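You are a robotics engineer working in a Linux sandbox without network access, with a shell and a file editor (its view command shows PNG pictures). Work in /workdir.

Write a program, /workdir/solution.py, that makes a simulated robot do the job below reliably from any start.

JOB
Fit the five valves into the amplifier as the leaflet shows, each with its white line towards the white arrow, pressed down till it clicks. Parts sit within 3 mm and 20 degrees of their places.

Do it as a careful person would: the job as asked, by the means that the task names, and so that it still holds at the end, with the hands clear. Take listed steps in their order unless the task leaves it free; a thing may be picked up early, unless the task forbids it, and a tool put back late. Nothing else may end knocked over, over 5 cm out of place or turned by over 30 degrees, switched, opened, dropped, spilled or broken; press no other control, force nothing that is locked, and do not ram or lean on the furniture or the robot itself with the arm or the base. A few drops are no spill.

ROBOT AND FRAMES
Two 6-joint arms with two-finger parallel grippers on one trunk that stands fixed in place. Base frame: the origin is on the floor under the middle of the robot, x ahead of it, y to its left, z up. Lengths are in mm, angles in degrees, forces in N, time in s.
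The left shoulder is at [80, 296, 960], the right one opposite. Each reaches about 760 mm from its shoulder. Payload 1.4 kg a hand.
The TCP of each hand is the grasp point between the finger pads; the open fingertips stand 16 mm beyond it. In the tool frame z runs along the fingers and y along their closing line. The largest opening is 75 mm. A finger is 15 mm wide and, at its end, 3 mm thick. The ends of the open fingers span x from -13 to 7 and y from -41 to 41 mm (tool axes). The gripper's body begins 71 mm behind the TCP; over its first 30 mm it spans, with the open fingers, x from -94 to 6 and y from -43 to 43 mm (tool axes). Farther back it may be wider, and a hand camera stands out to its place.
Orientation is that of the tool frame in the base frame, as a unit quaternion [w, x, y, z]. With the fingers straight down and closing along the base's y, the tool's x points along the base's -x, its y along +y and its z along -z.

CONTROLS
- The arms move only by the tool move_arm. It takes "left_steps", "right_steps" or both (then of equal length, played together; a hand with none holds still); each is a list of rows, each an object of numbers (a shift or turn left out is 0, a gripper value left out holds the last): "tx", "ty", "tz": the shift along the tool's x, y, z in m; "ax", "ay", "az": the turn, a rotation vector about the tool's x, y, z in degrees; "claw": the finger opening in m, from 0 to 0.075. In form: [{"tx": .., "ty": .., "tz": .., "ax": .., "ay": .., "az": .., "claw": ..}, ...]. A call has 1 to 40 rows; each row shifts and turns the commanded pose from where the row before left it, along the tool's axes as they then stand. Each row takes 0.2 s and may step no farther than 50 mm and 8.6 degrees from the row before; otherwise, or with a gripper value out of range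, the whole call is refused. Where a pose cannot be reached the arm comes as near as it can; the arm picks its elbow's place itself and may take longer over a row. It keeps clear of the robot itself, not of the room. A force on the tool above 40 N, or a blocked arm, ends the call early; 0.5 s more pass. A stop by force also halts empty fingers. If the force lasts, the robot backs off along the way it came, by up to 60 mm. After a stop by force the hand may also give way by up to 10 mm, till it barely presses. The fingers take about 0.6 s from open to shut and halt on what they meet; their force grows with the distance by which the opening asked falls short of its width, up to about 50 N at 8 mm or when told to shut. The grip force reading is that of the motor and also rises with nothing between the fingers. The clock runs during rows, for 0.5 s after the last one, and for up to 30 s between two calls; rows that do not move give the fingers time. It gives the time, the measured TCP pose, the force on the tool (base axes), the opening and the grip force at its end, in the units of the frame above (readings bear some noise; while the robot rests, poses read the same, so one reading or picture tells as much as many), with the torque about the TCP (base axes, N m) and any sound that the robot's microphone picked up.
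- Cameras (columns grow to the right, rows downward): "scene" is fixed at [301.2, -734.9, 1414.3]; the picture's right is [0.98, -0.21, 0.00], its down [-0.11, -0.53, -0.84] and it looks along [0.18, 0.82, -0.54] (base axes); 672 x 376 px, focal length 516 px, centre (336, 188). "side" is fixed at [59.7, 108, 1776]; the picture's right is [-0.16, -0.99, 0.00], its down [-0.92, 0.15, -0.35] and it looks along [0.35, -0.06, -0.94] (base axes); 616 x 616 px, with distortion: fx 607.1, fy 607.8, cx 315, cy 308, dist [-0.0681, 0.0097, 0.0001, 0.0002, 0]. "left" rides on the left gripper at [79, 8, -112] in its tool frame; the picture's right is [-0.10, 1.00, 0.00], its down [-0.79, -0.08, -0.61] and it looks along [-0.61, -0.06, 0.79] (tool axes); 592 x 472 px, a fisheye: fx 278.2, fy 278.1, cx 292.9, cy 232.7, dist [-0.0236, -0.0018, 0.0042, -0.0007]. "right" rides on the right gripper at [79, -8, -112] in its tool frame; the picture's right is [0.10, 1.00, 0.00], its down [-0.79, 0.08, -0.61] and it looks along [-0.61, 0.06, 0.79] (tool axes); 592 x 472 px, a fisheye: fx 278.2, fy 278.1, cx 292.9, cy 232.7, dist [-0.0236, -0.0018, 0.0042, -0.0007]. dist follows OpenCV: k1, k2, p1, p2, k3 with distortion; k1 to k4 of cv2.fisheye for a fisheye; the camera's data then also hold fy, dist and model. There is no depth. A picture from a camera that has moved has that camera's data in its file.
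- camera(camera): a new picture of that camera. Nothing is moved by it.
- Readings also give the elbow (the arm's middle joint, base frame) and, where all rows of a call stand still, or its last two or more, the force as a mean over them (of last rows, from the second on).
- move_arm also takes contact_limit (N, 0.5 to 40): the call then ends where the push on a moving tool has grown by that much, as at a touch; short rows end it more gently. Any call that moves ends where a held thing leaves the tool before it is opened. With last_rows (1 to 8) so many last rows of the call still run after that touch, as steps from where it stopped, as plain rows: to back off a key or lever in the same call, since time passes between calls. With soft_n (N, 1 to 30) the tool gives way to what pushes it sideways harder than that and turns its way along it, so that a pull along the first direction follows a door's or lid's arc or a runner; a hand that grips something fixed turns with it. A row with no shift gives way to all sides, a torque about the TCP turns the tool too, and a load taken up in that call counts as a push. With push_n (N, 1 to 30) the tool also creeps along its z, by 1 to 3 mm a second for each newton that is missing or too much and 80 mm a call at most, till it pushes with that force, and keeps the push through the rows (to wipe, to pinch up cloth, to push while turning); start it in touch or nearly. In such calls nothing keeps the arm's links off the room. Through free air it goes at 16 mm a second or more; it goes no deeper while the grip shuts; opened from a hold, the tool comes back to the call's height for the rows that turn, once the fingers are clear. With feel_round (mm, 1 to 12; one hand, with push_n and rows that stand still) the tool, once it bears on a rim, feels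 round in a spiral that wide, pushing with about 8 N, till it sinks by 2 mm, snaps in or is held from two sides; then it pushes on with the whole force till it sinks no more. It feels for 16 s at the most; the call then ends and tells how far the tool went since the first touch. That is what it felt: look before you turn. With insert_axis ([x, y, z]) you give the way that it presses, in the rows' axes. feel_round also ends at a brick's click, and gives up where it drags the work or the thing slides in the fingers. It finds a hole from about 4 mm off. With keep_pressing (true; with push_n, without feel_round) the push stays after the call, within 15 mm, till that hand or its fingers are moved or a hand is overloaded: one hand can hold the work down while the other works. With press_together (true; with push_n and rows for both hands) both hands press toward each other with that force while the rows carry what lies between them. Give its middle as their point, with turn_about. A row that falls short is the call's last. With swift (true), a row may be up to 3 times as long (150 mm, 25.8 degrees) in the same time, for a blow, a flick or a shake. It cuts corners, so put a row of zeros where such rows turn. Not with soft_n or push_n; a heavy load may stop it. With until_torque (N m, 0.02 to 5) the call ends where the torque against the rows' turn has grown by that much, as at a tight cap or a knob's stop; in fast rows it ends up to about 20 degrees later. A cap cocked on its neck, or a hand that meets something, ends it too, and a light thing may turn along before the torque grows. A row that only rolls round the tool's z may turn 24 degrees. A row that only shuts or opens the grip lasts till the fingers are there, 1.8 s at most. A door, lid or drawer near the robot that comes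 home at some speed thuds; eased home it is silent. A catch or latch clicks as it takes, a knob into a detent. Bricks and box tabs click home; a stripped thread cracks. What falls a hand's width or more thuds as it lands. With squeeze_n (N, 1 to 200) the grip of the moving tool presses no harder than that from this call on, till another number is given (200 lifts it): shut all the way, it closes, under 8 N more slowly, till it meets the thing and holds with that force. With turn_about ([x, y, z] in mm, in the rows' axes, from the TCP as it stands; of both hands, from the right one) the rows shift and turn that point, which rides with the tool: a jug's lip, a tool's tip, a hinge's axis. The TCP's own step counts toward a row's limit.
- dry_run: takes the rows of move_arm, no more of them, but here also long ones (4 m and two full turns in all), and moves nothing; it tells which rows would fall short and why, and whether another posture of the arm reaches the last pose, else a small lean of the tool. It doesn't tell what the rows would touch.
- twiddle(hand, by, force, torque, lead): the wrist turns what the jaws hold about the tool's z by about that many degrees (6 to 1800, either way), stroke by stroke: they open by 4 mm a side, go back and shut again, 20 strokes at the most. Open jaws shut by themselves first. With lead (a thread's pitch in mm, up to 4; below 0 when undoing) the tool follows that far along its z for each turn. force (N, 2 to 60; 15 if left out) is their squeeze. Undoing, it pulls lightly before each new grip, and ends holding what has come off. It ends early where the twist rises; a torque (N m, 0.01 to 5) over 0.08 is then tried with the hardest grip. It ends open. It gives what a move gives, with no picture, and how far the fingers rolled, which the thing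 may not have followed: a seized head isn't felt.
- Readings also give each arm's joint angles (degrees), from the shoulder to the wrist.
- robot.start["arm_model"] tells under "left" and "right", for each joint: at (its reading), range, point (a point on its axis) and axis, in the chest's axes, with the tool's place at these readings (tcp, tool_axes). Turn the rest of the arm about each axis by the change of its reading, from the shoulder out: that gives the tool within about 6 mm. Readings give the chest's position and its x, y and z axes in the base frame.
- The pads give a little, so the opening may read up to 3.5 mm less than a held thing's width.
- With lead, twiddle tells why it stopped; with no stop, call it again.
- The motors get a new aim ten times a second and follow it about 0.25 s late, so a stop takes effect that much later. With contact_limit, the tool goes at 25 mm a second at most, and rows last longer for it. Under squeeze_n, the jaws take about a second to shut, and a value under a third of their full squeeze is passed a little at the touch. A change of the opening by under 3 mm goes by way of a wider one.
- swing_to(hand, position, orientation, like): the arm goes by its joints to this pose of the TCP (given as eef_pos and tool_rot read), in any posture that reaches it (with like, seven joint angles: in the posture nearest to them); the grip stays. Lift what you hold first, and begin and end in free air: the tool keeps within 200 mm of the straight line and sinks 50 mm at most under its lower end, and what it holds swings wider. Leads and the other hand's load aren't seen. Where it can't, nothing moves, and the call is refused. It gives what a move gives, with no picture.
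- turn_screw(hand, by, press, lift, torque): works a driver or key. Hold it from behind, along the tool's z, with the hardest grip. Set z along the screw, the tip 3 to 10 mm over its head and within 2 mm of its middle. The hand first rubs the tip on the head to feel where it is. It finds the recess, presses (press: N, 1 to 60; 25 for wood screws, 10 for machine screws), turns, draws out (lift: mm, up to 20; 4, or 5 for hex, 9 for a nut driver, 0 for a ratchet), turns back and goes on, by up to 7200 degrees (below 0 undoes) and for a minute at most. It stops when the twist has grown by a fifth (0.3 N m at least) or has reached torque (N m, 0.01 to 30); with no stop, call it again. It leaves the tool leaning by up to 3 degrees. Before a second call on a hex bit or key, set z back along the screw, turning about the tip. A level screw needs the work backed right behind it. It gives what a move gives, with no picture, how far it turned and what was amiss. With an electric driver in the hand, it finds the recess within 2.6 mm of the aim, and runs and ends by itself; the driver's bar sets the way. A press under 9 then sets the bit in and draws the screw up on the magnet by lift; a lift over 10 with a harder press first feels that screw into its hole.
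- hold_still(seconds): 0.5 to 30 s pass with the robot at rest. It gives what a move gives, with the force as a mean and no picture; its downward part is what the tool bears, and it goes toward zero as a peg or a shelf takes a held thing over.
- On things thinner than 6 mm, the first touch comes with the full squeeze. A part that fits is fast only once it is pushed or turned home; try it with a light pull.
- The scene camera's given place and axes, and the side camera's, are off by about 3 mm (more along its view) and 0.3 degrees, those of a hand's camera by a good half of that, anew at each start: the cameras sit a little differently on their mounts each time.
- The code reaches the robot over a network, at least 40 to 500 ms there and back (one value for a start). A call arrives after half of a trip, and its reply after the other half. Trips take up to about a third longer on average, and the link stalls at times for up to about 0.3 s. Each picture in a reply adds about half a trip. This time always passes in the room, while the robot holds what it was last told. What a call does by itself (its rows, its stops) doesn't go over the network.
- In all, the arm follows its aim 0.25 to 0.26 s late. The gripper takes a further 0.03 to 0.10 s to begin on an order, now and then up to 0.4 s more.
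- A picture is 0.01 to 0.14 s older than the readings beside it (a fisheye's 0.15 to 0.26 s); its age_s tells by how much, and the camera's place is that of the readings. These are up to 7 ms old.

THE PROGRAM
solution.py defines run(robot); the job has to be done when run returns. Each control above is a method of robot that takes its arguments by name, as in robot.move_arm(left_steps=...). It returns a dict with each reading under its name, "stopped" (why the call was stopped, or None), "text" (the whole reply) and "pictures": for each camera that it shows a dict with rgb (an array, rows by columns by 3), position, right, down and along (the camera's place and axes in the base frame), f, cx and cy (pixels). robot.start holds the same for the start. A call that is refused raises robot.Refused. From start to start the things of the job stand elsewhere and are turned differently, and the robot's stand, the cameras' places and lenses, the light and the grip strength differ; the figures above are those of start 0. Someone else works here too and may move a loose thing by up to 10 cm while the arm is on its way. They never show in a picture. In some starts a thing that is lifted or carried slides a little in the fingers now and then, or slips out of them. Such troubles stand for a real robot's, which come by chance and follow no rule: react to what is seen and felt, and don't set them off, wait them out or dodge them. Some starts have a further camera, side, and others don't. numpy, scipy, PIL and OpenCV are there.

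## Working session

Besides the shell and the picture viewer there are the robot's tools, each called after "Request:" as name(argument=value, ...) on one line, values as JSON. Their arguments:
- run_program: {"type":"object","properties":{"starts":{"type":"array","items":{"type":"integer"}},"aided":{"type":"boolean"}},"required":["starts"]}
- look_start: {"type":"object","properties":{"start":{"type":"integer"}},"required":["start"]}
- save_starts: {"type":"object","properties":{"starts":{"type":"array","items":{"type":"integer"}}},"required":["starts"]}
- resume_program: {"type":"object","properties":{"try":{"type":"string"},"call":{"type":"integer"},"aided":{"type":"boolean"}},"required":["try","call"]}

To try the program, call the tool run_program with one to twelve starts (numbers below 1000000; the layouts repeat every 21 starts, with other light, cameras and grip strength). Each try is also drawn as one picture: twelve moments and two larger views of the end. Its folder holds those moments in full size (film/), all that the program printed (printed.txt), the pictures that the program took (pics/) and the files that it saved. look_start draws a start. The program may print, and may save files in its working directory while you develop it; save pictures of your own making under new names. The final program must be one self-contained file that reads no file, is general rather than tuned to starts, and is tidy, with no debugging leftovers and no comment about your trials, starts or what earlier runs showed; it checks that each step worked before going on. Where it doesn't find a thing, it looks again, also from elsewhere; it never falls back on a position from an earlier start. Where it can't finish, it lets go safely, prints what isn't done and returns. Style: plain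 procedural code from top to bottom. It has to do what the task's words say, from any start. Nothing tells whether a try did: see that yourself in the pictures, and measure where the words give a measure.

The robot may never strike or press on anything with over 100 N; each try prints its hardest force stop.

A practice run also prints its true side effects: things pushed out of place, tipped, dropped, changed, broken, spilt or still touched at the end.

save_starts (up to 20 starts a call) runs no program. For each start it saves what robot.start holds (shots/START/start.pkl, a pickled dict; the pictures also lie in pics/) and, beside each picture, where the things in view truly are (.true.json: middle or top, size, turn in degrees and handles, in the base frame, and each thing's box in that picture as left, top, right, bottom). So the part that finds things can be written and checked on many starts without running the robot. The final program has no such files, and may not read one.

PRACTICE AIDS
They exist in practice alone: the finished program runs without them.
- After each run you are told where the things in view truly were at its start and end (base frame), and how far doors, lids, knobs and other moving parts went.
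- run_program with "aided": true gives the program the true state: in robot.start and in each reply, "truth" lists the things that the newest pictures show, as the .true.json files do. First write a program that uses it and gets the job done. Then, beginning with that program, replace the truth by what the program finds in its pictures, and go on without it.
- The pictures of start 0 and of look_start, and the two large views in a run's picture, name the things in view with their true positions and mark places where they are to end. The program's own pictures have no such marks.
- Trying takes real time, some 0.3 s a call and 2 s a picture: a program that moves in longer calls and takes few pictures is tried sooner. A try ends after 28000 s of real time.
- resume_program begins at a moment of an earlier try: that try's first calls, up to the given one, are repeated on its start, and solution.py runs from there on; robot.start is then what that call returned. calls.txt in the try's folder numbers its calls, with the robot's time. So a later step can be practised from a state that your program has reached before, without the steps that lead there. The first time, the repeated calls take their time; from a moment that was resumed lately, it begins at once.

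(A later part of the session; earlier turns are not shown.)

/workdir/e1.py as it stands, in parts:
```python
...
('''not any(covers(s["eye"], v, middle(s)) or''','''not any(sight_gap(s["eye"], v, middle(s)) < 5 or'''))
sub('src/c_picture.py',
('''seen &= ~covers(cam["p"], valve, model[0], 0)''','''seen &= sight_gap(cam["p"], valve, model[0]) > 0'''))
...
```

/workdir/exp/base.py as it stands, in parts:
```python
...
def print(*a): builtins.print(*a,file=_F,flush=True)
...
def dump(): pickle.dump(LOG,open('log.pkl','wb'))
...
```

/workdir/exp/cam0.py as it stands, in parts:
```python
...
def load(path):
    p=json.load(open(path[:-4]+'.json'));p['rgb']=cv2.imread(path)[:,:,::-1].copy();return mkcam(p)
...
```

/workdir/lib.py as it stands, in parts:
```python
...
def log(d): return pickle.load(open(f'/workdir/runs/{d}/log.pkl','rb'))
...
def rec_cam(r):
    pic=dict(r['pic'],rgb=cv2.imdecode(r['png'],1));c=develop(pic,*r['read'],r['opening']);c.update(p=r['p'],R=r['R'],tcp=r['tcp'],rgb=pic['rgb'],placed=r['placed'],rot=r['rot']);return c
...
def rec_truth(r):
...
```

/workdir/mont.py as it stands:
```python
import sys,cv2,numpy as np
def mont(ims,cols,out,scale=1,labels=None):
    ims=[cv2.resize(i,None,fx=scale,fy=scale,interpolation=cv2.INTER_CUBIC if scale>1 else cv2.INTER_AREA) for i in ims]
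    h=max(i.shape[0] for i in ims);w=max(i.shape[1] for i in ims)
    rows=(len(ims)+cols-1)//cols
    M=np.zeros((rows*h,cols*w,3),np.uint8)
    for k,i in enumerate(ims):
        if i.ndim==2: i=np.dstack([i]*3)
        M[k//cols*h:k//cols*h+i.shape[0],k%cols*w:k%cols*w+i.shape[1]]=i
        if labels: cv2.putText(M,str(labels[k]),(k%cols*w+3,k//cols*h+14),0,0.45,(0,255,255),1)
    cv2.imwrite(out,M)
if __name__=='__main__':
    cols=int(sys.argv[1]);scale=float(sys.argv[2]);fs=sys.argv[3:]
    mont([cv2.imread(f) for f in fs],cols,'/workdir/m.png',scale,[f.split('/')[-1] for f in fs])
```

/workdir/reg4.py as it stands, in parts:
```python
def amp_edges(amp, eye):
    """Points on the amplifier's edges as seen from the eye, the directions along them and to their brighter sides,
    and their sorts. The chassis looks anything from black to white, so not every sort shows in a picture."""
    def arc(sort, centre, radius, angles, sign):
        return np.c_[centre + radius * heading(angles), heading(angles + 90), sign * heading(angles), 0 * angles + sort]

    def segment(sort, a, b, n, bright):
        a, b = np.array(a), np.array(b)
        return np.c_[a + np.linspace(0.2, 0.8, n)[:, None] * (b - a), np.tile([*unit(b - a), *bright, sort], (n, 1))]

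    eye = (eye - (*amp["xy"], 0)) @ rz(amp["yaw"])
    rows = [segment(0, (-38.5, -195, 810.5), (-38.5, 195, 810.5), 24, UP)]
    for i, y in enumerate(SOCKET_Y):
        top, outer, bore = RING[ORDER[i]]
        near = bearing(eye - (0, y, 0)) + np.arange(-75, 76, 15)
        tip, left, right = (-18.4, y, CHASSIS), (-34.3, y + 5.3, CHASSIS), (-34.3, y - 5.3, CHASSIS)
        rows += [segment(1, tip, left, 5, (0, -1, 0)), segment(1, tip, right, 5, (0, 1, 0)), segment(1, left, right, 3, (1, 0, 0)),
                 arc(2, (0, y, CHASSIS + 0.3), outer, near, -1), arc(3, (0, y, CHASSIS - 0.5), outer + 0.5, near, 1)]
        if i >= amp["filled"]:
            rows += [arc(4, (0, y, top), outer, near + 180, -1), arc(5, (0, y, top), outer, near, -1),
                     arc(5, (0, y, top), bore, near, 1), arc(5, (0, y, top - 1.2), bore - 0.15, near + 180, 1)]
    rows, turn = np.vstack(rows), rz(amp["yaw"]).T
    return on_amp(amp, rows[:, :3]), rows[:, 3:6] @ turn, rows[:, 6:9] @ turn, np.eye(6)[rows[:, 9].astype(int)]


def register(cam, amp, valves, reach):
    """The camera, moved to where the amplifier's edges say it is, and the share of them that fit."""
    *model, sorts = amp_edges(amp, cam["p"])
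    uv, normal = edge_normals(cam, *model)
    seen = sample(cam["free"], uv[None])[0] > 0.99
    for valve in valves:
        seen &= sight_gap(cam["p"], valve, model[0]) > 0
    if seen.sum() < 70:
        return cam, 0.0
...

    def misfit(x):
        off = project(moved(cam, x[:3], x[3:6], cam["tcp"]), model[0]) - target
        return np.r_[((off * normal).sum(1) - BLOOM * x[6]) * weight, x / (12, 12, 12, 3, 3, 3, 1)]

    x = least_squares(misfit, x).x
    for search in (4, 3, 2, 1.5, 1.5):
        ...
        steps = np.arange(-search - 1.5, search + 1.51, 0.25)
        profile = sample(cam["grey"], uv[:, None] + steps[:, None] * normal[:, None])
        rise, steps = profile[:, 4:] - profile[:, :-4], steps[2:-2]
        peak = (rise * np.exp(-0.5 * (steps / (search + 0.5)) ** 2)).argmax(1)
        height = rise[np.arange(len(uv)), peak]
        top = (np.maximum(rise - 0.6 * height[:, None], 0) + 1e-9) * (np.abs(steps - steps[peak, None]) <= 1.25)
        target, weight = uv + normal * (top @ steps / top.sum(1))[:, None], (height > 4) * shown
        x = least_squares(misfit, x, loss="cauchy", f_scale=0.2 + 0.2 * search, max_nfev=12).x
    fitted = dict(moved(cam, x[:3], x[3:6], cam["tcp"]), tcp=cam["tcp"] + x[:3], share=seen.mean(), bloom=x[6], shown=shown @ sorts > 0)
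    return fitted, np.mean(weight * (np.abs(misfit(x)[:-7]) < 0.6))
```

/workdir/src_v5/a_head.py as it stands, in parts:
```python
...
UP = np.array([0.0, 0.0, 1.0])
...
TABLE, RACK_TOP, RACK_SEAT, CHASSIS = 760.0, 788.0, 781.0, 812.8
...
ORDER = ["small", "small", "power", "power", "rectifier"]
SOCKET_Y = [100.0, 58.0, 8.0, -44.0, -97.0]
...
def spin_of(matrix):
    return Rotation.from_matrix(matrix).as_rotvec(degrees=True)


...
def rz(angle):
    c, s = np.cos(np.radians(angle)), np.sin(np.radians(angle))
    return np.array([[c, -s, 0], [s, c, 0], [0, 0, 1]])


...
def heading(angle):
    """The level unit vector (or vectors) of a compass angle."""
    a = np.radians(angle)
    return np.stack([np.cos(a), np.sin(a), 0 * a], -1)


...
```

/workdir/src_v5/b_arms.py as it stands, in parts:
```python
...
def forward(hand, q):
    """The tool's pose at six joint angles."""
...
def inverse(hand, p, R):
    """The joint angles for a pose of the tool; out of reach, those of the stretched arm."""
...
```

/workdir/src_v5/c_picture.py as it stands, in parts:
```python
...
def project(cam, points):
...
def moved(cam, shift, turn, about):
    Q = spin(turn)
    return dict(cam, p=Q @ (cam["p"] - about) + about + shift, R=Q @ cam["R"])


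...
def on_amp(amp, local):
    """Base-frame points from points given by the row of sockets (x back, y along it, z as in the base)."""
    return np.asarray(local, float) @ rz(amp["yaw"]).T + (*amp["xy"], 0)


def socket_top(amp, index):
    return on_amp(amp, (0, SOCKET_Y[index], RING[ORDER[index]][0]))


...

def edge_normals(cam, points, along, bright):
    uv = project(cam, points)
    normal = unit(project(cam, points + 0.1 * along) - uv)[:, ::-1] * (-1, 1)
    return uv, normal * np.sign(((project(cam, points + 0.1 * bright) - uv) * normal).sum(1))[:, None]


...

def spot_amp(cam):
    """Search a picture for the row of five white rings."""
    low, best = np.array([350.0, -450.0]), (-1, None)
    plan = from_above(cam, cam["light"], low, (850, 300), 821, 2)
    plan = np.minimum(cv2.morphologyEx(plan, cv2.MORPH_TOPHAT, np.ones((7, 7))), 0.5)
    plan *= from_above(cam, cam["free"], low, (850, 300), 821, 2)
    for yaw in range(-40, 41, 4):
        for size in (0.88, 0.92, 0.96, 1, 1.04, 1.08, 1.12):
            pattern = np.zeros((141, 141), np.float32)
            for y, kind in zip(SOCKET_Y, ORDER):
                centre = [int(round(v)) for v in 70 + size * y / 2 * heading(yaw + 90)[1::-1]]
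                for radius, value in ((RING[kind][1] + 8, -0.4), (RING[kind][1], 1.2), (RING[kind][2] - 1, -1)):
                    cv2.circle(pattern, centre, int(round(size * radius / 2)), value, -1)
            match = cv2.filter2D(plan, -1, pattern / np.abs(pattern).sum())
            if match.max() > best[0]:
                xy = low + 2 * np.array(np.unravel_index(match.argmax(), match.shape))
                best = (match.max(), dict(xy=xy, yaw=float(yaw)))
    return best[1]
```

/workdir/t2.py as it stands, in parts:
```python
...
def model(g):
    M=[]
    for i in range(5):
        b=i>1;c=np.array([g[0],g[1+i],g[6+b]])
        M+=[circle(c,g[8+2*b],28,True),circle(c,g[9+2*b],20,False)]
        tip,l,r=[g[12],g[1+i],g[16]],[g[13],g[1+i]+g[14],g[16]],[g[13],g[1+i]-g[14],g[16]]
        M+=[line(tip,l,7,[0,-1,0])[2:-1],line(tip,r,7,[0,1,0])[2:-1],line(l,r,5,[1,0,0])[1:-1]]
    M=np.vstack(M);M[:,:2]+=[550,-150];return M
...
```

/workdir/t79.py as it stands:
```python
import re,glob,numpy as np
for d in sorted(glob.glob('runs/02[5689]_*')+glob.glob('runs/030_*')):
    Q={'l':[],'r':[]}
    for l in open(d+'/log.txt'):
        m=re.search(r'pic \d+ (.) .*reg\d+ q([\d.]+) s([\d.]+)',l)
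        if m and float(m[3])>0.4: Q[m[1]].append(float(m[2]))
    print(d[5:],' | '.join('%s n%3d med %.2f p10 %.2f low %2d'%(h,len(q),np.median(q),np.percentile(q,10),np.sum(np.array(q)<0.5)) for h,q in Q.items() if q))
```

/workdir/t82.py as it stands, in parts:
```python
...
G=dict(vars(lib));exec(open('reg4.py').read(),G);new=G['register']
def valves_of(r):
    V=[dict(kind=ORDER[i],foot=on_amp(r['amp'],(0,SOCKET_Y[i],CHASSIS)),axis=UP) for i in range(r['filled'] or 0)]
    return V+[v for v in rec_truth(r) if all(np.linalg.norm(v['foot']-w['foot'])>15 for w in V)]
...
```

```bash
cd /workdir && cat > t84.py <<'EOF'
from t82 import *
def one(d):
    import re
    L=log(d);out=[];rnd=np.random.default_rng(0);G['BLOOM']=1
    tried={int(m[1]):float(m[2]) for l in open(f'runs/{d}/log.txt') for m in [re.search(r'pic (\d+) . .*reg\d+ q([\d.]+)',l)] if m}
    S={'left':[],'right':[]}
    for n in tried:
        r=L[n]
        if n==0 or tried[n]==0 or r['load'] or 'press_home' in r['by']: continue
        q=inverse(r['hand'],*r['read'])
        if any(np.abs(q-s['q']).max()<3 for s in S[r['hand']]): continue
        c=rec_cam(r);V=valves_of(r);amp=r['amp'];back=rz(-amp['yaw']);row=dict(q=q,n=n,filled=r['filled'],d=d,hand=r['hand'],by=r['by'])
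        row['dist']=min(np.linalg.norm(c['p']-socket_top(amp,i)) for i in range(5))
        for name,f in (('old',old),('new',new)):
            F,qq=f(c,amp,V,15 if n>6 else 60)
            row[name]=(qq,back@(F['tcp']-(*amp['xy'],0)),back@F['R']@c['R'].T@r['rot'],F.get('share',0));row[name+'eye']=back@(F['p']-(*amp['xy'],0))
        S[r['hand']].append(row)
    res=[]
    for h,rows in S.items():
        both=[s for s in rows if s['old'][0]>=.5 and s['new'][0]>=.5]
        if len(both)<6: continue
        for name in ('old','new'):
            def mis(x,rows=both,raw=False):
                P=[]
                for s in rows:
                    p,R=forward(h,s['q']+x[:6]);p=p+x[6:9]
                    P.append(np.r_[(p-on_amp(dict(xy=L[-1]['amp']['xy'],yaw=x[9]),s[name][1]))/3,spin_of(R@(rz(x[9])@s[name][2]).T)])
                return np.array(P) if raw else np.r_[np.ravel(P),x[:9]/(1,1.5,2,2.5,2.5,2.5,8,8,8)]
            x=least_squares(mis,np.zeros(10),loss='soft_l1').x
            for s,e in zip(rows,mis(x,rows,True)): s[name+'res']=e*(3,3,3,1,1,1)
        res+=rows
    return res
if __name__=='__main__':
    D=sorted(os.path.basename(x) for x in glob.glob('runs/030_*')+glob.glob('runs/026_*')+glob.glob('runs/029_*'))
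    A=sum(Pool(2).map(one,D),[]);pickle.dump(A,open('t84.pkl','wb'))
EOF
cat > t85.py <<'EOF'
import pickle,numpy as np
np.set_printoptions(precision=2,suppress=True,linewidth=170)
A=pickle.load(open('t84.pkl','rb'))
for h in ('left','right'):
  for lab,sel in (('both f<3',lambda s:s['old'][0]>=.5 and s['new'][0]>=.5 and s['filled']<3),('both f>=3',lambda s:s['old'][0]>=.5 and s['new'][0]>=.5 and s['filled']>=3),('only new',lambda s:s['old'][0]<.5 and s['new'][0]>=.5),('only old',lambda s:s['old'][0]>=.5 and s['new'][0]<.5),('new .4-.5',lambda s:.4<=s['new'][0]<.5),('new <.4',lambda s:0<s['new'][0]<.4)):
    a=[s for s in A if s['hand']==h and sel(s)]
    if a:
      for k in ('old','new'):
        e=np.array([s[k+'res'] for s in a]);print(h,lab,len(a),k,'rms',np.sqrt((e**2).mean(0)),'max',np.linalg.norm(e[:,:3],axis=1).max().round(1),np.linalg.norm(e[:,3:],axis=1).max().round(1))
EOF
time OMP_NUM_THREADS=1 python3 t84.py; python3 t85.py
```

```text
left both f<3 169 old rms [2.14 2.64 3.56 0.38 0.37 0.33] max 22.6 2.3
left both f<3 169 new rms [1.03 1.6  1.98 0.2  0.24 0.19] max 12.5 1.2
left both f>=3 62 old rms [5.39 1.07 5.08 0.36 2.52 0.38] max 47.0 16.6
left both f>=3 62 new rms [1.19 1.14 4.07 0.25 1.45 0.23] max 30.0 10.7
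left only new 32 old rms [15.12 15.15 15.22  2.    5.6   1.73] max 72.2 16.8
left only new 32 new rms [4.16 3.26 2.91 0.34 0.87 0.84] max 16.0 4.4
left only old 1 old rms [12.24  2.26 17.02  0.68  8.85  1.9 ] max 21.1 9.1
left only old 1 new rms [ 1.11  1.13 23.14  1.57  7.81  1.34] max 23.2 8.1
left new .4-.5 2 old rms [ 9.1  23.34 15.69  2.27  7.32  1.36] max 36.1 9.1
left new .4-.5 2 new rms [ 9.26  1.9  20.4   1.14 10.62  0.99] max 23.2 12.8
right both f<3 209 old rms [1.28 1.29 1.14 0.37 0.31 0.42] max 7.2 4.6
right both f<3 209 new rms [1.05 1.16 1.12 0.25 0.26 0.23] max 4.9 1.4
right both f>=3 155 old rms [2.25 1.49 2.52 0.5  1.19 0.34] max 30.8 12.5
right both f>=3 155 new rms [1.25 1.17 1.21 0.24 0.55 0.2 ] max 5.8 2.9
right only new 2 old rms [4.08 8.5  1.96 3.53 0.77 3.1 ] max 11.6 5.9
right only new 2 new rms [2.3  1.18 0.32 0.5  0.39 0.46] max 3.0 0.9
right only old 2 old rms [14.05  4.2   2.95  1.31  8.81  1.94] max 17.4 11.8
right only old 2 new rms [23.6   4.61 10.83  2.33 12.65  1.75] max 35.3 16.9
right new .4-.5 2 old rms [14.05  4.2   2.95  1.31  8.81  1.94] max 17.4 11.8
right new .4-.5 2 new rms [23.6   4.61 10.83  2.33 12.65  1.75] max 35.3 16.9
real	4m26.057s
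user	7m40.181s
sys	0m43.021s
```

```bash
cd /workdir && cat >> t85.py <<'EOF'
print()
for s in sorted(A,key=lambda s:-np.linalg.norm(s['newres'][:3]) if 'newres' in s else 0)[:16]:
    print(s['d'][-3:],s['n'],s['hand'][0],s['filled'],s['by'][:2],'dist %.0f'%s['dist'],'h %.0f'%(s['neweye'][2]-820),'q %.2f %.2f'%(s['old'][0],s['new'][0]),'share %.2f'%s['new'][3],s['newres'],np.linalg.norm(s['oldres'][:3]).round())
EOF
python3 t85.py | tail -16
```

```text
205 120 r 4 ['inspect', 'look_at'] dist 206 h 152 q 0.55 0.43 share 0.37 [-32.95  -4.77  11.6    3.11 -16.57   1.56] 17.0
231 132 l 4 ['inspect', 'look_at'] dist 327 h 145 q 0.53 0.51 share 0.58 [ 2.63  1.08 29.9   0.96 10.6   0.88] 12.0
249 136 l 4 ['inspect', 'look_at'] dist 332 h 135 q 0.51 0.40 share 0.41 [ 1.11  1.13 23.14  1.57  7.81  1.34] 21.0
206 107 l 4 ['advance', 'pick_up'] dist 246 h 100 q 0.38 0.40 share 0.62 [13.05  2.44 17.23 -0.34 12.83  0.44] 36.0
238 12 l 0 ['inspect', 'look_at'] dist 331 h 182 q 0.42 0.56 share 0.18 [-14.91  -5.66  -1.27  -0.36   0.04   4.38] 7.0
201 81 l 2 ['inspect', 'look_at'] dist 311 h 149 q 0.43 0.61 share 0.89 [-8.18  9.14  7.51  0.06  0.42  0.93] 52.0
238 19 l 0 ['insert', 'look_at'] dist 323 h 133 q 0.61 0.58 share 0.63 [-4.07  9.3   7.24  0.92  0.36  0.11] 5.0
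249 148 r 4 ['advance', 'pick_up'] dist 193 h 63 q 0.55 0.44 share 0.49 [ 5.31 -4.44 10.01  1.1   6.74  1.92] 12.0
210 22 l 0 ['insert', 'look_at'] dist 323 h 130 q 0.60 0.63 share 0.61 [ 0.55  6.58  9.52  0.93  0.51 -0.57] 5.0
196 97 l 4 ['inspect', 'look_at'] dist 335 h 165 q 0.19 0.58 share 0.54 [-6.14  6.87  6.18  0.72  0.71  0.37] 57.0
236 21 l 0 ['insert', 'look_at'] dist 324 h 140 q 0.65 0.61 share 0.76 [-2.69  4.3   6.8   0.49 -0.18  0.19] 6.0
241 49 l 1 ['insert', 'look_at'] dist 300 h 154 q 0.53 0.65 share 1.00 [ 1.22 -3.28 -7.72 -0.59 -0.25 -0.33] 9.0
201 18 l 0 ['insert', 'look_at'] dist 319 h 145 q 0.40 0.66 share 0.96 [-7.01  1.3   2.9  -0.46 -0.19  0.36] 39.0
202 114 l 4 ['inspect', 'look_at'] dist 297 h 135 q 0.22 0.65 share 0.77 [ 2.43 -5.52 -3.96 -0.47  1.27 -0.29] 5.0
238 105 l 4 ['inspect', 'look_at'] dist 332 h 173 q 0.30 0.58 share 0.55 [ 4.04 -1.84 -5.61  0.02  2.55  0.2 ] 8.0
201 20 l 0 ['insert', 'look_at'] dist 317 h 147 q 0.44 0.69 share 0.87 [-6.54 -0.37  1.76 -0.67 -0.35  0.45] 9.0
```

```bash
cd /workdir && python3 - <<'EOF'
s=open('src/c_picture.py').read()
n=open('reg4.py').read()
i=n.index('def register');amp_new,reg_new=n[:i],n[i:]
a=s.index('def amp_edges');b=s.index('def edge_normals');c=s.index('def register');d=s.index('def spot_amp')
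reg_new=reg_new.replace('''    def misfit(x):
        off = project(moved(cam, x[:3], x[3:6], cam["tcp"]), model[0]) - target
        return np.r_[((off * normal).sum(1) - BLOOM * x[6]) * weight, x / (12, 12, 12, 3, 3, 3, 1)]
''','''    def misfit(x):
        """x holds the camera's shift and turn, and the pixels by which bright things bloom into dark ones."""
        off = project(moved(cam, x[:3], x[3:6], cam["tcp"]), model[0]) - target
        return np.r_[((off * normal).sum(1) - x[6]) * weight, x / (12, 12, 12, 3, 3, 3, 1)]
''').replace(', bloom=x[6], shown=shown @ sorts > 0)',')')
s=s[:a]+amp_new+s[b:c]+reg_new+'\n\n'+s[d:]
open('src/c_picture.py','w').write(s)
EOF
diff src_v5/c_picture.py src/c_picture.py | grep -c . ; cat > t86.py <<'EOF'
from lib import *
for d,ns in (('030_start245',range(6)),('030_start241',range(6)),('026_start201',range(6))):
    L=log(d)
    for n in ns:
        r=L[n];c=rec_cam(r);a=spot_amp(c);a['filled']=0;f,q=register(c,a,[],60)
        print(d[-3:],n,r['hand'],a['xy']-r['amp']['xy'],a['yaw'],'q%.2f'%q)
EOF
OMP_NUM_THREADS=1 python3 t86.py; ./build.sh exp/dbg.py
```

```text
87
245 0 right [2. 0.] 0.0 q0.81
245 1 right [1.5 0.6] 4.0 q0.82
245 2 right [ 0.8 -1.8] 4.0 q0.81
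245 3 left [ 10.9 -21.6] 0.0 q0.50
245 4 left [12.9 28.4] 0.0 q0.59
245 5 left [ 12.9 -19.6] 4.0 q0.58
241 0 right [ 2. -2.] -4.0 q0.79
241 1 right [3.1 4.8] -4.0 q0.83
241 2 right [ 1.8 -1.5] 0.0 q0.83
241 3 left [ 3.  -1.2] 0.0 q0.73
241 4 left [ 2.6 -5.1] 0.0 q0.64
241 5 left [ 1.2 -1.2] 0.0 q0.74
201 0 right [ 0. -2.] 0.0 q0.74
201 1 right [2.7 5.4] 0.0 q0.72
201 2 right [ 1.2 -1.8] 4.0 q0.71
201 3 left [ 1.6 -1.1] 0.0 q0.68
201 4 left [ 1.3 -3.5] 0.0 q0.68
201 5 left [ 2.7 -0.3] 0.0 q0.71
1555 solution.py
```

Request:
run_program(starts=[245,242,201], aided=true)

```text
start 245: the program ran to its end; ended at 968 s after 460 calls; force stops 0; side effects: none; picture: runs/031_start245/film.png
truly, at the start (base frame, mm): small preamp valve middle [363.0, 175.0, 809.0], turned -73.0 degrees; small preamp valve middle [378.0, 284.0, 809.0], turned -128.0 degrees; brown based power valve middle [387.0, 348.0, 803.0], turned -78.0 degrees; brown based power valve middle [479.0, 376.0, 803.0], turned 103.0 degrees; tall rectifier valve middle [558.0, 268.0, 814.0], turned -149.0 degrees; drive pedal footswitch middle [594.0, -315.0, 806.0], slid to -0.0 (shut 0.0, open 2.0); echo pedal footswitch middle [594.0, -435.0, 806.0], slid to -0.0 (shut 0.0, open 2.0); drive pedal middle [630.0, -315.0, 778.0], turned -90.0 degrees; valve amplifier middle [550.0, -100.0, 815.0], turned -90.0 degrees; drive gain knob middle [666.0, -298.0, 803.0], turned to 135.0 degrees (shut 0.0, open 270.0); drive tone knob middle [666.0, -332.0, 803.0], turned to 135.0 degrees (shut 0.0, open 270.0); valve rack middle [415.0, 227.0, 774.0], turned -98.0 degrees; echo pedal middle [630.0, -435.0, 778.0], turned -90.0 degrees; echo time knob middle [666.0, -418.0, 803.0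], turned to 135.0 degrees (shut 0.0, open 270.0); echo mix knob middle [666.0, -452.0, 803.0], turned to 135.0 degrees (shut 0.0, open 270.0); patch lead plug middle [699.0, -331.0, 778.0], turned -90.0 degrees
truly, at the end (base frame, mm): small preamp valve middle [527.0, 0.0, 841.0], turned -90.0 degrees; small preamp valve middle [527.0, -42.0, 841.0], turned -93.0 degrees; brown based power valve middle [528.0, -91.0, 857.0], turned -89.0 degrees; brown based power valve middle [527.0, -144.0, 857.0], turned -89.0 degrees; tall rectifier valve middle [527.0, -197.0, 867.0], turned -90.0 degrees; valve rack middle [415.0, 227.0, 774.0], turned -98.0 degrees; echo pedal footswitch middle [594.0, -435.0, 806.0], slid to -0.0 (shut 0.0, open 2.0); memory stick middle [595.0, 385.0, 764.0], turned 70.0 degrees; computer mouse middle [147.0, 643.0, 783.0], turned 8.0 degrees; drive pedal footswitch middle [594.0, -315.0, 806.0], slid to -0.0 (shut 0.0, open 2.0); echo pedal middle [630.0, -435.0, 778.0], turned -90.0 degrees; echo mix knob middle [666.0, -452.0, 803.0], turned to 135.0 degrees (shut 0.0, open 270.0); echo time knob middle [666.0, -418.0, 803.0], turned to 135.0 degrees (shut 0.0, open 270.0); drive pedal middle [630.0, -315.0, 778.0], turned -90.0 degrees; drive tone knob middle [666.0, -332.0, 803.0], turned to 135.0 degrees (shut 0.0, open 270.0); guitar pick middle [680.0, 449.0, 760.0], turned 0.0 degrees
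truly, parts that move: drive pedal footswitch slides from 0 (shut) to 2 (open) mm: -0 at the start, -0 to -0 on the way, -0 at the end; echo pedal footswitch slides from 0 (shut) to 2 (open) mm: -0 at the start, -0 to -0 on the way, -0 at the end; drive gain knob turns from 0 (shut) to 270 (open) degrees: 135 at the start, 135 to 135 on the way, 135 at the end; drive tone knob turns from 0 (shut) to 270 (open) degrees: 135 at the start, 135 to 135 on the way, 135 at the end; echo time knob turns from 0 (shut) to 270 (open) degrees: 135 at the start, 135 to 135 on the way, 135 at the end; echo mix knob turns from 0 (shut) to 270 (open) degrees: 135 at the start, 135 to 135 on the way, 135 at the end; mouse button slides from 0 (shut) to 1 (open) mm: -0 at the start, -0 to -0 on the way, -0 at the end; scroll wheel turns from 0 (shut) to 360 (open) degrees: 0 at the start, 0 to 0 on the way, 0 at the end
All five valves have clicked home.

start 242: the program ran to its end; ended at 1075 s after 500 calls; force stops 0; side effects: none; picture: runs/031_start242/film.png
truly, at the start (base frame, mm): small preamp valve middle [497.0, 117.0, 809.0], turned -65.0 degrees; small preamp valve middle [497.0, 227.0, 809.0], turned -120.0 degrees; brown based power valve middle [644.0, 84.0, 803.0], turned -15.0 degrees; brown based power valve middle [515.0, 294.0, 803.0], turned 3.0 degrees; tall rectifier valve middle [424.0, 149.0, 814.0], turned 50.0 degrees; valve rack middle [542.0, 175.0, 774.0], turned -90.0 degrees; computer mouse middle [247.0, 593.0, 783.0], turned 8.0 degrees; mouse button middle [235.0, 616.0, 794.0], slid to -0.0 (shut 0.0, open 1.0)
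truly, at the end (base frame, mm): small preamp valve middle [626.0, -50.0, 842.0], turned -88.0 degrees; small preamp valve middle [627.0, -92.0, 841.0], turned -90.0 degrees; brown based power valve middle [627.0, -142.0, 857.0], turned -88.0 degrees; brown based power valve middle [627.0, -194.0, 857.0], turned -89.0 degrees; tall rectifier valve middle [627.0, -248.0, 867.0], turned -90.0 degrees; computer mouse middle [247.0, 593.0, 783.0], turned 8.0 degrees; mouse button middle [235.0, 616.0, 794.0], slid to -0.0 (shut 0.0, open 1.0); echo pedal footswitch middle [694.0, -485.0, 806.0], slid to -0.0 (shut 0.0, open 2.0); valve rack middle [542.0, 175.0, 774.0], turned -90.0 degrees; drive pedal footswitch middle [694.0, -365.0, 806.0], slid to -0.0 (shut 0.0, open 2.0)
truly, parts that move: mouse button slides from 0 (shut) to 1 (open) mm: -0 at the start, -0 to -0 on the way, -0 at the end; scroll wheel turns from 0 (shut) to 360 (open) degrees: 0 at the start, 0 to 0 on the way, 0 at the end; forward arrow key slides from 0 (shut) to 2 (open) mm: -0 at the start, -0 to -0 on the way, -0 at the end; second shift key slides from 0 (shut) to 2 (open) mm: -0 at the start, -0 to -0 on the way, -0 at the end; enter key slides from 0 (shut) to 2 (open) mm: -0 at the start, -0 to -0 on the way, -0 at the end; hash key slides from 0 (shut) to 2 (open) mm: -0 at the start, -0 to -0 on the way, -0 at the end; drive pedal footswitch slides from 0 (shut) to 2 (open) mm: -0 at the start, -0 to -0 on the way, -0 at the end; drive gain knob turns from 0 (shut) to 270 (open) degrees: 135 at the start, 135 to 135 on the way, 135 at the end
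All five valves have clicked home.

start 201: the program ran to its end; ended at 942 s after 456 calls; force stops 0; side effects: none; picture: runs/031_start201/film.png
truly, at the start (base frame, mm): small preamp valve middle [357.0, 106.0, 809.0], turned -63.0 degrees; small preamp valve middle [353.0, 216.0, 809.0], turned -118.0 degrees; brown based power valve middle [561.0, 160.0, 803.0], turned 61.0 degrees; brown based power valve middle [490.0, 269.0, 803.0], turned 0.0 degrees; tall rectifier valve middle [416.0, 53.0, 814.0], turned 50.0 degrees; valve rack middle [400.0, 166.0, 774.0], turned -88.0 degrees; valve amplifier middle [550.0, -150.0, 815.0], turned -90.0 degrees; memory stick middle [595.0, 335.0, 764.0], turned 70.0 degrees; computer mouse middle [147.0, 593.0, 783.0], turned 8.0 degrees; mouse button middle [135.0, 616.0, 794.0], slid to -0.0 (shut 0.0, open 1.0)
truly, at the end (base frame, mm): small preamp valve middle [527.0, -50.0, 841.0], turned -89.0 degrees; small preamp valve middle [526.0, -92.0, 841.0], turned -84.0 degrees; brown based power valve middle [527.0, -142.0, 857.0], turned -90.0 degrees; brown based power valve middle [527.0, -194.0, 856.0], turned -90.0 degrees; tall rectifier valve middle [528.0, -247.0, 867.0], turned -91.0 degrees; drive pedal footswitch middle [594.0, -365.0, 806.0], slid to -0.0 (shut 0.0, open 2.0); valve rack middle [400.0, 166.0, 774.0], turned -88.0 degrees; memory stick middle [595.0, 335.0, 764.0], turned 70.0 degrees; echo pedal middle [630.0, -485.0, 778.0], turned -90.0 degrees; drive pedal middle [630.0, -365.0, 778.0], turned -90.0 degrees; echo time knob middle [666.0, -468.0, 803.0], turned to 135.0 degrees (shut 0.0, open 270.0); echo mix knob middle [666.0, -502.0, 803.0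], turned to 135.0 degrees (shut 0.0, open 270.0); drive tone knob middle [666.0, -382.0, 803.0], turned to 135.0 degrees (shut 0.0, open 270.0); drive gain knob middle [666.0, -348.0, 803.0], turned to 135.0 degrees (shut 0.0, open 270.0); valve amplifier middle [550.0, -150.0, 815.0], turned -90.0 degrees; guitar pick middle [680.0, 399.0, 760.0], turned 0.0 degrees
truly, parts that move: mouse button slides from 0 (shut) to 1 (open) mm: -0 at the start, -0 to -0 on the way, -0 at the end; scroll wheel turns from 0 (shut) to 360 (open) degrees: 0 at the start, 0 to 0 on the way, 0 at the end; drive pedal footswitch slides from 0 (shut) to 2 (open) mm: -0 at the start, -0 to -0 on the way, -0 at the end; drive gain knob turns from 0 (shut) to 270 (open) degrees: 135 at the start, 135 to 135 on the way, 135 at the end; drive tone knob turns from 0 (shut) to 270 (open) degrees: 135 at the start, 135 to 135 on the way, 135 at the end; echo pedal footswitch slides from 0 (shut) to 2 (open) mm: -0 at the start, -0 to -0 on the way, -0 at the end; echo time knob turns from 0 (shut) to 270 (open) degrees: 135 at the start, 135 to 135 on the way, 135 at the end; echo mix knob turns from 0 (shut) to 270 (open) degrees: 135 at the start, 135 to 135 on the way, 135 at the end
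All five valves have clicked home.
```

```bash
cd /workdir && cp -r src src_v6 && for d in runs/031_*; do n=$(basename $d); echo "== $n $(grep -c 'advance (' $d/log.txt) advances; $(grep -cE 'FAILED' $d/log.txt) FAILED; $(grep -cE '\-> False' $d/log.txt) false; $(grep -c STOP $d/log.txt) stops"; done; sed -i "s#glob.glob('runs/02\[5689\]_\*')+glob.glob('runs/030_\*')#glob.glob('runs/03[1-9]_*')#" t79.py; python3 t79.py; python3 ins.py 031_start245 031_start242 031_start201 | cut -c1-200
```

```text
== 031_start201 8 advances; 0 FAILED; 0 false; 0 stops
== 031_start242 9 advances; 0 FAILED; 0 false; 3 stops
== 031_start245 8 advances; 0 FAILED; 0 false; 1 stops
031_start201 l n 30 med 0.61 p10 0.52 low  2 | r n 37 med 0.67 p10 0.58 low  0
031_start242 l n 38 med 0.66 p10 0.54 low  0 | r n 42 med 0.69 p10 0.64 low  0
031_start245 l n 42 med 0.50 p10 0.44 low 19 | r n 33 med 0.68 p10 0.62 low  0
245 V1 r L45  45s looks 4 lands 1 click ('9', '11') stops 0  [ 0.7 0.4 -0.2] [-0.8 -0.4] -1 [0.47, 0.47, 0.39] err [ 0.6 0.2 -0.2] tilt 0 z 820 dyaw 0
245 V2 l L93 108s looks 12 lands 2 click ('3', '4') stops 1  [-1.1 0.6 -2.5] [1.3 0.4] -2 [0.53, 0.52, 0.34] err [-0.2 0.8 -0.5] tilt 1 z 818 dyaw 3
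245 V3 r L193  53s looks 4 lands 1 click ('13', '13') stops 0  [ 0.7 -1.2 0.9] [-0.6 -0.1] -0 [0.56, 0.57] err [-0.4 -1.3 0.6] tilt 1 z 824 dyaw -1
245 V4 r L278  60s looks 4 lands 1 click ('15', '16') stops 0  [-0.3 -0.2 0.6] [-0.6 0.1] 1 [0.55, 0.55] err [ 0.6 -0.2 0.3] tilt 1 z 825 dyaw -1
245 V5 r L361  70s looks 3 lands 1 click ('15', '16') stops 0  [-0.5 -0.5 -0.7] [-0.4 0. ] -0 [0.62, 0.63, 0.48] err [ 0.4 0.5 -0.5] tilt 1 z 824 dyaw 0
242 V1 r L51  44s looks 4 lands 1 click ('5', '9') stops 0  [1.7 0.6 0.9] [-0.4 -0.2] -1 [0.5, 0.53, 0.32] err [ 1.8 0.5 -0.1] tilt 4 z 821 dyaw -4
242 V2 r L132  45s looks 3 lands 1 click ('9', '12') stops 0  [0.5 0.7 0.2] [-0.5 -0.5] 1 [0.47, 0.47, 0.43] err [0.6 0.5 0.2] tilt 0 z 820 dyaw 0
242 V3 r L203  67s looks 5 lands 1 click ('24', '0') stops 1  [-0.6 -1.3 0.5] [-0.3 0.1] 0 [0.65, 0.67, 0.53] err [ 0.5 -0.2 -0.8] tilt 1 z 825 dyaw -2
242 V4 r L302  59s looks 3 lands 1 click ('24', '0') stops 1  [-0. 0. -1.8] [-0.3 -0.6] 0 [0.63, 0.63, 0.51] err [ 1.1 -0.4 -1.1] tilt 2 z 823 dyaw -1
242 V5 r L384  77s looks 3 lands 1 click ('24', '0') stops 1  [-0.9 -0.4 0.3] [-0.4 0.1] -0 [0.64, 0.66, 0.44] err [ 1. 0.7 -0.5] tilt 1 z 825 dyaw 0
201 V1 r L45  41s looks 3 lands 1 click ('9', '10') stops 0  [ 0.6 0.6 -0.6] [-0.3 -0.3] -0 [0.41, 0.43, 0.25] err [ 0.8 0.5 -1.6] tilt 0 z 820 dyaw -1
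201 V2 r L96  52s looks 5 lands 1 click ('9', '12') stops 0  [-0.4 0.5 -0.1] [-2.3 -1. ] -5 [0.5, 0.53, 0.29] err [ 0.8 -0.9 -1.1] tilt 6 z 819 dyaw -6
201 V3 r L176  50s looks 3 lands 1 click ('15', '15') stops 0  [ 0.6 -0.8 -0.6] [-1. -0.9] 0 [0.6, 0.6, 0.5] err [ 1.1 0.5 -0.9] tilt 1 z 824 dyaw 0
201 V4 r L266  56s looks 3 lands 1 click ('15', '15') stops 0  [-0.1 0.1 -1.3] [-0. -0.4] 1 [0.63, 0.63, 0.53] err [ 0.2 -0.2 -0.6] tilt 1 z 824 dyaw 0
201 V5 r L357  69s looks 3 lands 1 click ('15', '14') stops 0  [ 0. -0.4 -0.6] [-0.1 0.1] -0 [0.59, 0.61] err [-0.8 -0.3 -0.4] tilt 0 z 824 dyaw 1
```

View /workdir/runs/031_start245/film.png

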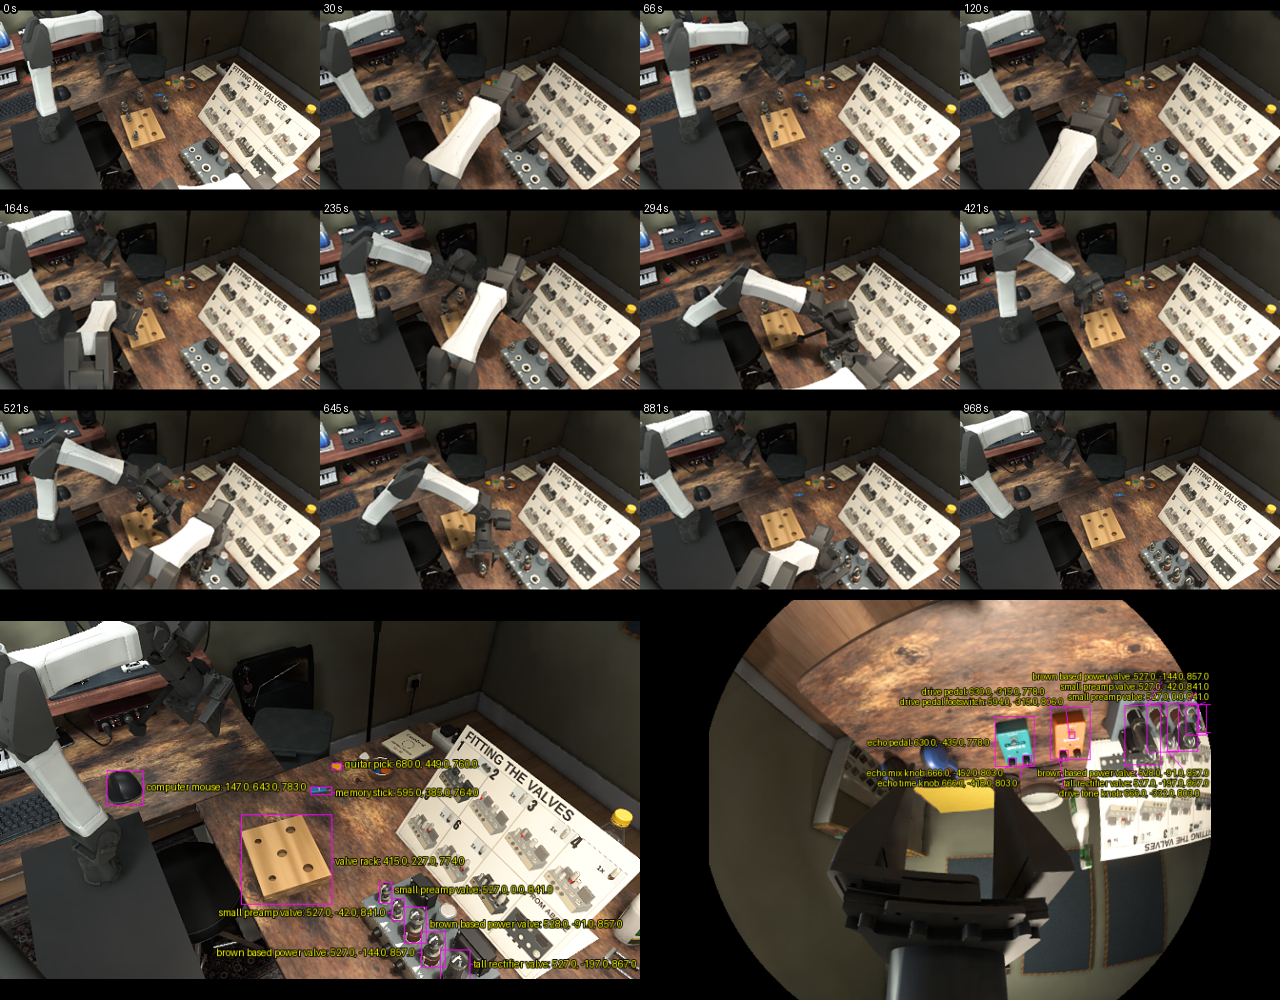

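```bash
cd /workdir && grep -hE 'pic .*q0\.(3|4)' runs/031_start245/log.txt runs/031_start201/log.txt | sed -E 's/ +/ /g' | cut -c1-110; cat > t87.py <<'EOF'
import re,glob,numpy as np
R=[]
for d in sorted(glob.glob('runs/030_*')+glob.glob('runs/031_*')+glob.glob('runs/026_*')):
    for l in open(d+'/log.txt'):
        m=re.search(r'pic (\d+) (.) .*reg(\d+) q([\d.]+) s([\d.]+) \[(.*)\] \[(.*)\]',l)
        if m and int(m[1])>5 and float(m[4])>=.5: R.append((np.linalg.norm(np.array(m[6].split(),float)),np.linalg.norm(np.array(m[7].split(),float)),float(m[4]),d[5:8]=='031'))
R=np.array(R)
for k in (0,1): print(np.percentile(R[R[:,3]==k,:2],[50,90,99,99.7,100],axis=0).T.round(1))
EOF
python3 t87.py
```

```text
 292.9 pic 35 l [523.5 -36.1 889.3] reg35 q0.45 s1.00 [ 1.2 -0.8 -0.1] [0.3 0.5 0. ]
 299.1 pic 36 l [524.9 -37.4 877.7] reg35 q0.44 s1.00 [ 1.2 -1.7 -2.1] [ 0.2 1. -0.2]
 304.2 pic 37 l [526.2 -35.2 872.2] reg35 q0.44 s0.99 [ 0.3 -0.8 -2.6] [0.4 0.5 0. ]
 308.2 pic 38 l [526.4 -37.1 866.5] reg35 q0.44 s0.98 [1. 0.3 0.1] [0.3 0.2 0.2]
 319.5 pic 39 l [527.2 -37.1 864.5] reg35 q0.44 s0.97 [2.6 0.4 2.2] [ 0.1 -0.2 0.4]
 327.3 pic 40 l [528.1 -37.6 866.4] reg35 q0.43 s0.99 [2. 1.1 0.6] [ 0.3 -0.2 0.4]
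 331.0 pic 41 l [524.2 -35.7 870. ] reg35 q0.45 s0.99 [ 1.9 0.6 -0.5] [ 0.5 -0.3 0.4]
 334.8 pic 42 l [522.5 -37.3 864.6] reg35 q0.44 s0.95 [2.2 1.2 0.5] [ 0.3 -0.4 0.3]
 338.9 pic 43 l [522.1 -36.1 869.1] reg35 q0.45 s0.97 [ 1.6 0.5 -1.1] [ 0.4 -0.4 0.4]
 343.8 pic 44 l [524.8 -37.5 872.9] reg35 q0.47 s1.00 [ 2.6 0.2 -1.7] [0.1 0.6 0. ]
 348.2 pic 45 l [521.9 -35.4 864.1] reg35 q0.46 s0.95 [ 1.6 -0.2 -0.3] [0.2 0.1 0. ]
 366.1 pic 48 l [520.4 -33.4 887.9] reg15 q0.46 s0.92 [-0.9 -0.5 0. ] [ 0.2 -0.6 -0. ]
 379.5 pic 49 l [494.2 -37.6 916.7] reg35 q0.47 s0.92 [-0.1 1.2 -0.6] [ 0.2 -0.8 -0.1]
 537.5 pic 73 l [446.9 39.6 960. ] reg15 q0.46 s0.89 [0.9 1.6 2.4] [0.2 0.5 0.1]
 548.0 pic 75 l [446.6 39.5 958.9] reg15 q0.45 s0.82 [-1.4 0.7 0.2] [ 0.2 -0.6 0.1]
 619.6 pic 84 l [389.3 -4.7 857. ] reg35 q0.44 s0.73 [-3.9 -0.8 1.7] [ 1.1 -0. -0.1]
 624.3 pic 85 l [388.5 -3.6 858. ] reg35 q0.33 s0.72 [ 4.5 -21.1 -8.3] [-0. -0.3 -1.2]
 742.0 pic 101 l [430.7 -14.4 938.8] reg15 q0.47 s0.93 [-3.7 -0.4 -2. ] [ 0.2 -1.8 0.1]
 752.9 pic 103 l [430.3 -14.1 938.1] reg15 q0.42 s0.84 [-1.8 -0.1 -2.4] [-0. -1.1 -0.2]
 903.4 pic 122 l [ 430.1 -130.2 940.1] reg15 q0.47 s0.81 [ 0.2 0.7 -0.3] [ 0. 0.1 -0.2]
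 914.1 pic 124 l [ 429.8 -129.9 938.4] reg15 q0.47 s0.81 [-0.4 0.7 -0.3] [ 0. 0. -0.1]
[[ 1.3  3.6 11.5 18.2 30.6]
 [ 0.2  0.7  2.   5.2 12.1]]
[[ 1.6  3.2  8.4 13.9 15. ]
 [ 0.3  0.7  2.1  4.2  4.4]]
```

```bash
cd /workdir && cat > t88.py <<'EOF'
from lib import *
import os
from multiprocessing import Pool
def valves_of(r):
    V=[dict(kind=ORDER[i],foot=on_amp(r['amp'],(0,SOCKET_Y[i],CHASSIS)),axis=UP) for i in range(r['filled'] or 0)]
    return V+[v for v in rec_truth(r) if all(np.linalg.norm(v['foot']-w['foot'])>15 for w in V)]
def one(d):
    L=log(d);out=[];rnd=np.random.default_rng(1)
    C=[r for r in L if r['placed'] and r['n']>0]
    for i in rnd.permutation(len(C))[:30]:
        r=C[i];c=rec_cam(r);amp=r['amp'];D=heading(rnd.choice([rnd.uniform(0,360),90,-90]))*rnd.uniform(20,100);reach=rnd.choice([15,35,60],p=[.45,.45,.1])
        F,q=register(c,dict(amp,xy=amp['xy']+D[:2]),valves_of(r),reach)
        if q==0: continue
        err=np.linalg.norm(F['tcp']-c['tcp']-D);out.append((q,err,np.linalg.norm(F['tcp']-c['tcp']),np.linalg.norm(spin_of(F['R']@c['R'].T)),reach,r['filled']))
    return out
if __name__=='__main__':
    D=sorted(os.path.basename(x) for x in glob.glob('runs/030_*')+glob.glob('runs/031_*'))
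    A=np.array(sum(Pool(2).map(one,D),[]));W=A[A[:,1]>12];np.set_printoptions(precision=2)
    print(len(A),len(W),'wrong q pct',np.percentile(W[:,0],[50,90,97,99,100]))
    print(W[np.argsort(-W[:,0])[:16]])
EOF
time OMP_NUM_THREADS=1 python3 t88.py
```

```text
413 380 wrong q pct [0.31 0.47 0.53 0.56 0.8 ]
[[ 0.8  50.73  3.68  0.47 15.    2.  ]
 [ 0.6  56.7  24.94  4.08 35.    3.  ]
 [ 0.6  54.89 15.92  1.02 35.    2.  ]
 [ 0.57 52.44  9.28  4.67 35.    3.  ]
 [ 0.56 19.29 39.88  1.86 35.    0.  ]
 [ 0.56 57.61  9.79  2.18 15.    3.  ]
 [ 0.54 57.61 18.01  2.13 35.    1.  ]
 [ 0.54 49.26 10.26  1.93 15.    1.  ]
 [ 0.53 53.7   5.41  1.59 15.    2.  ]
 [ 0.53 52.56 19.16  0.93 35.    2.  ]
 [ 0.53 49.02  4.51  1.2  15.    2.  ]
 [ 0.53 54.17 10.78  1.85 15.    1.  ]
 [ 0.53 54.78 19.48  0.91 15.    3.  ]
 [ 0.52 49.61  8.71  1.26 15.    2.  ]
 [ 0.51 53.2   3.08  2.13 15.    2.  ]
 [ 0.51 48.25  7.05  0.25 15.    4.  ]]
real	1m21.687s
user	2m34.190s
sys	0m6.045s
```

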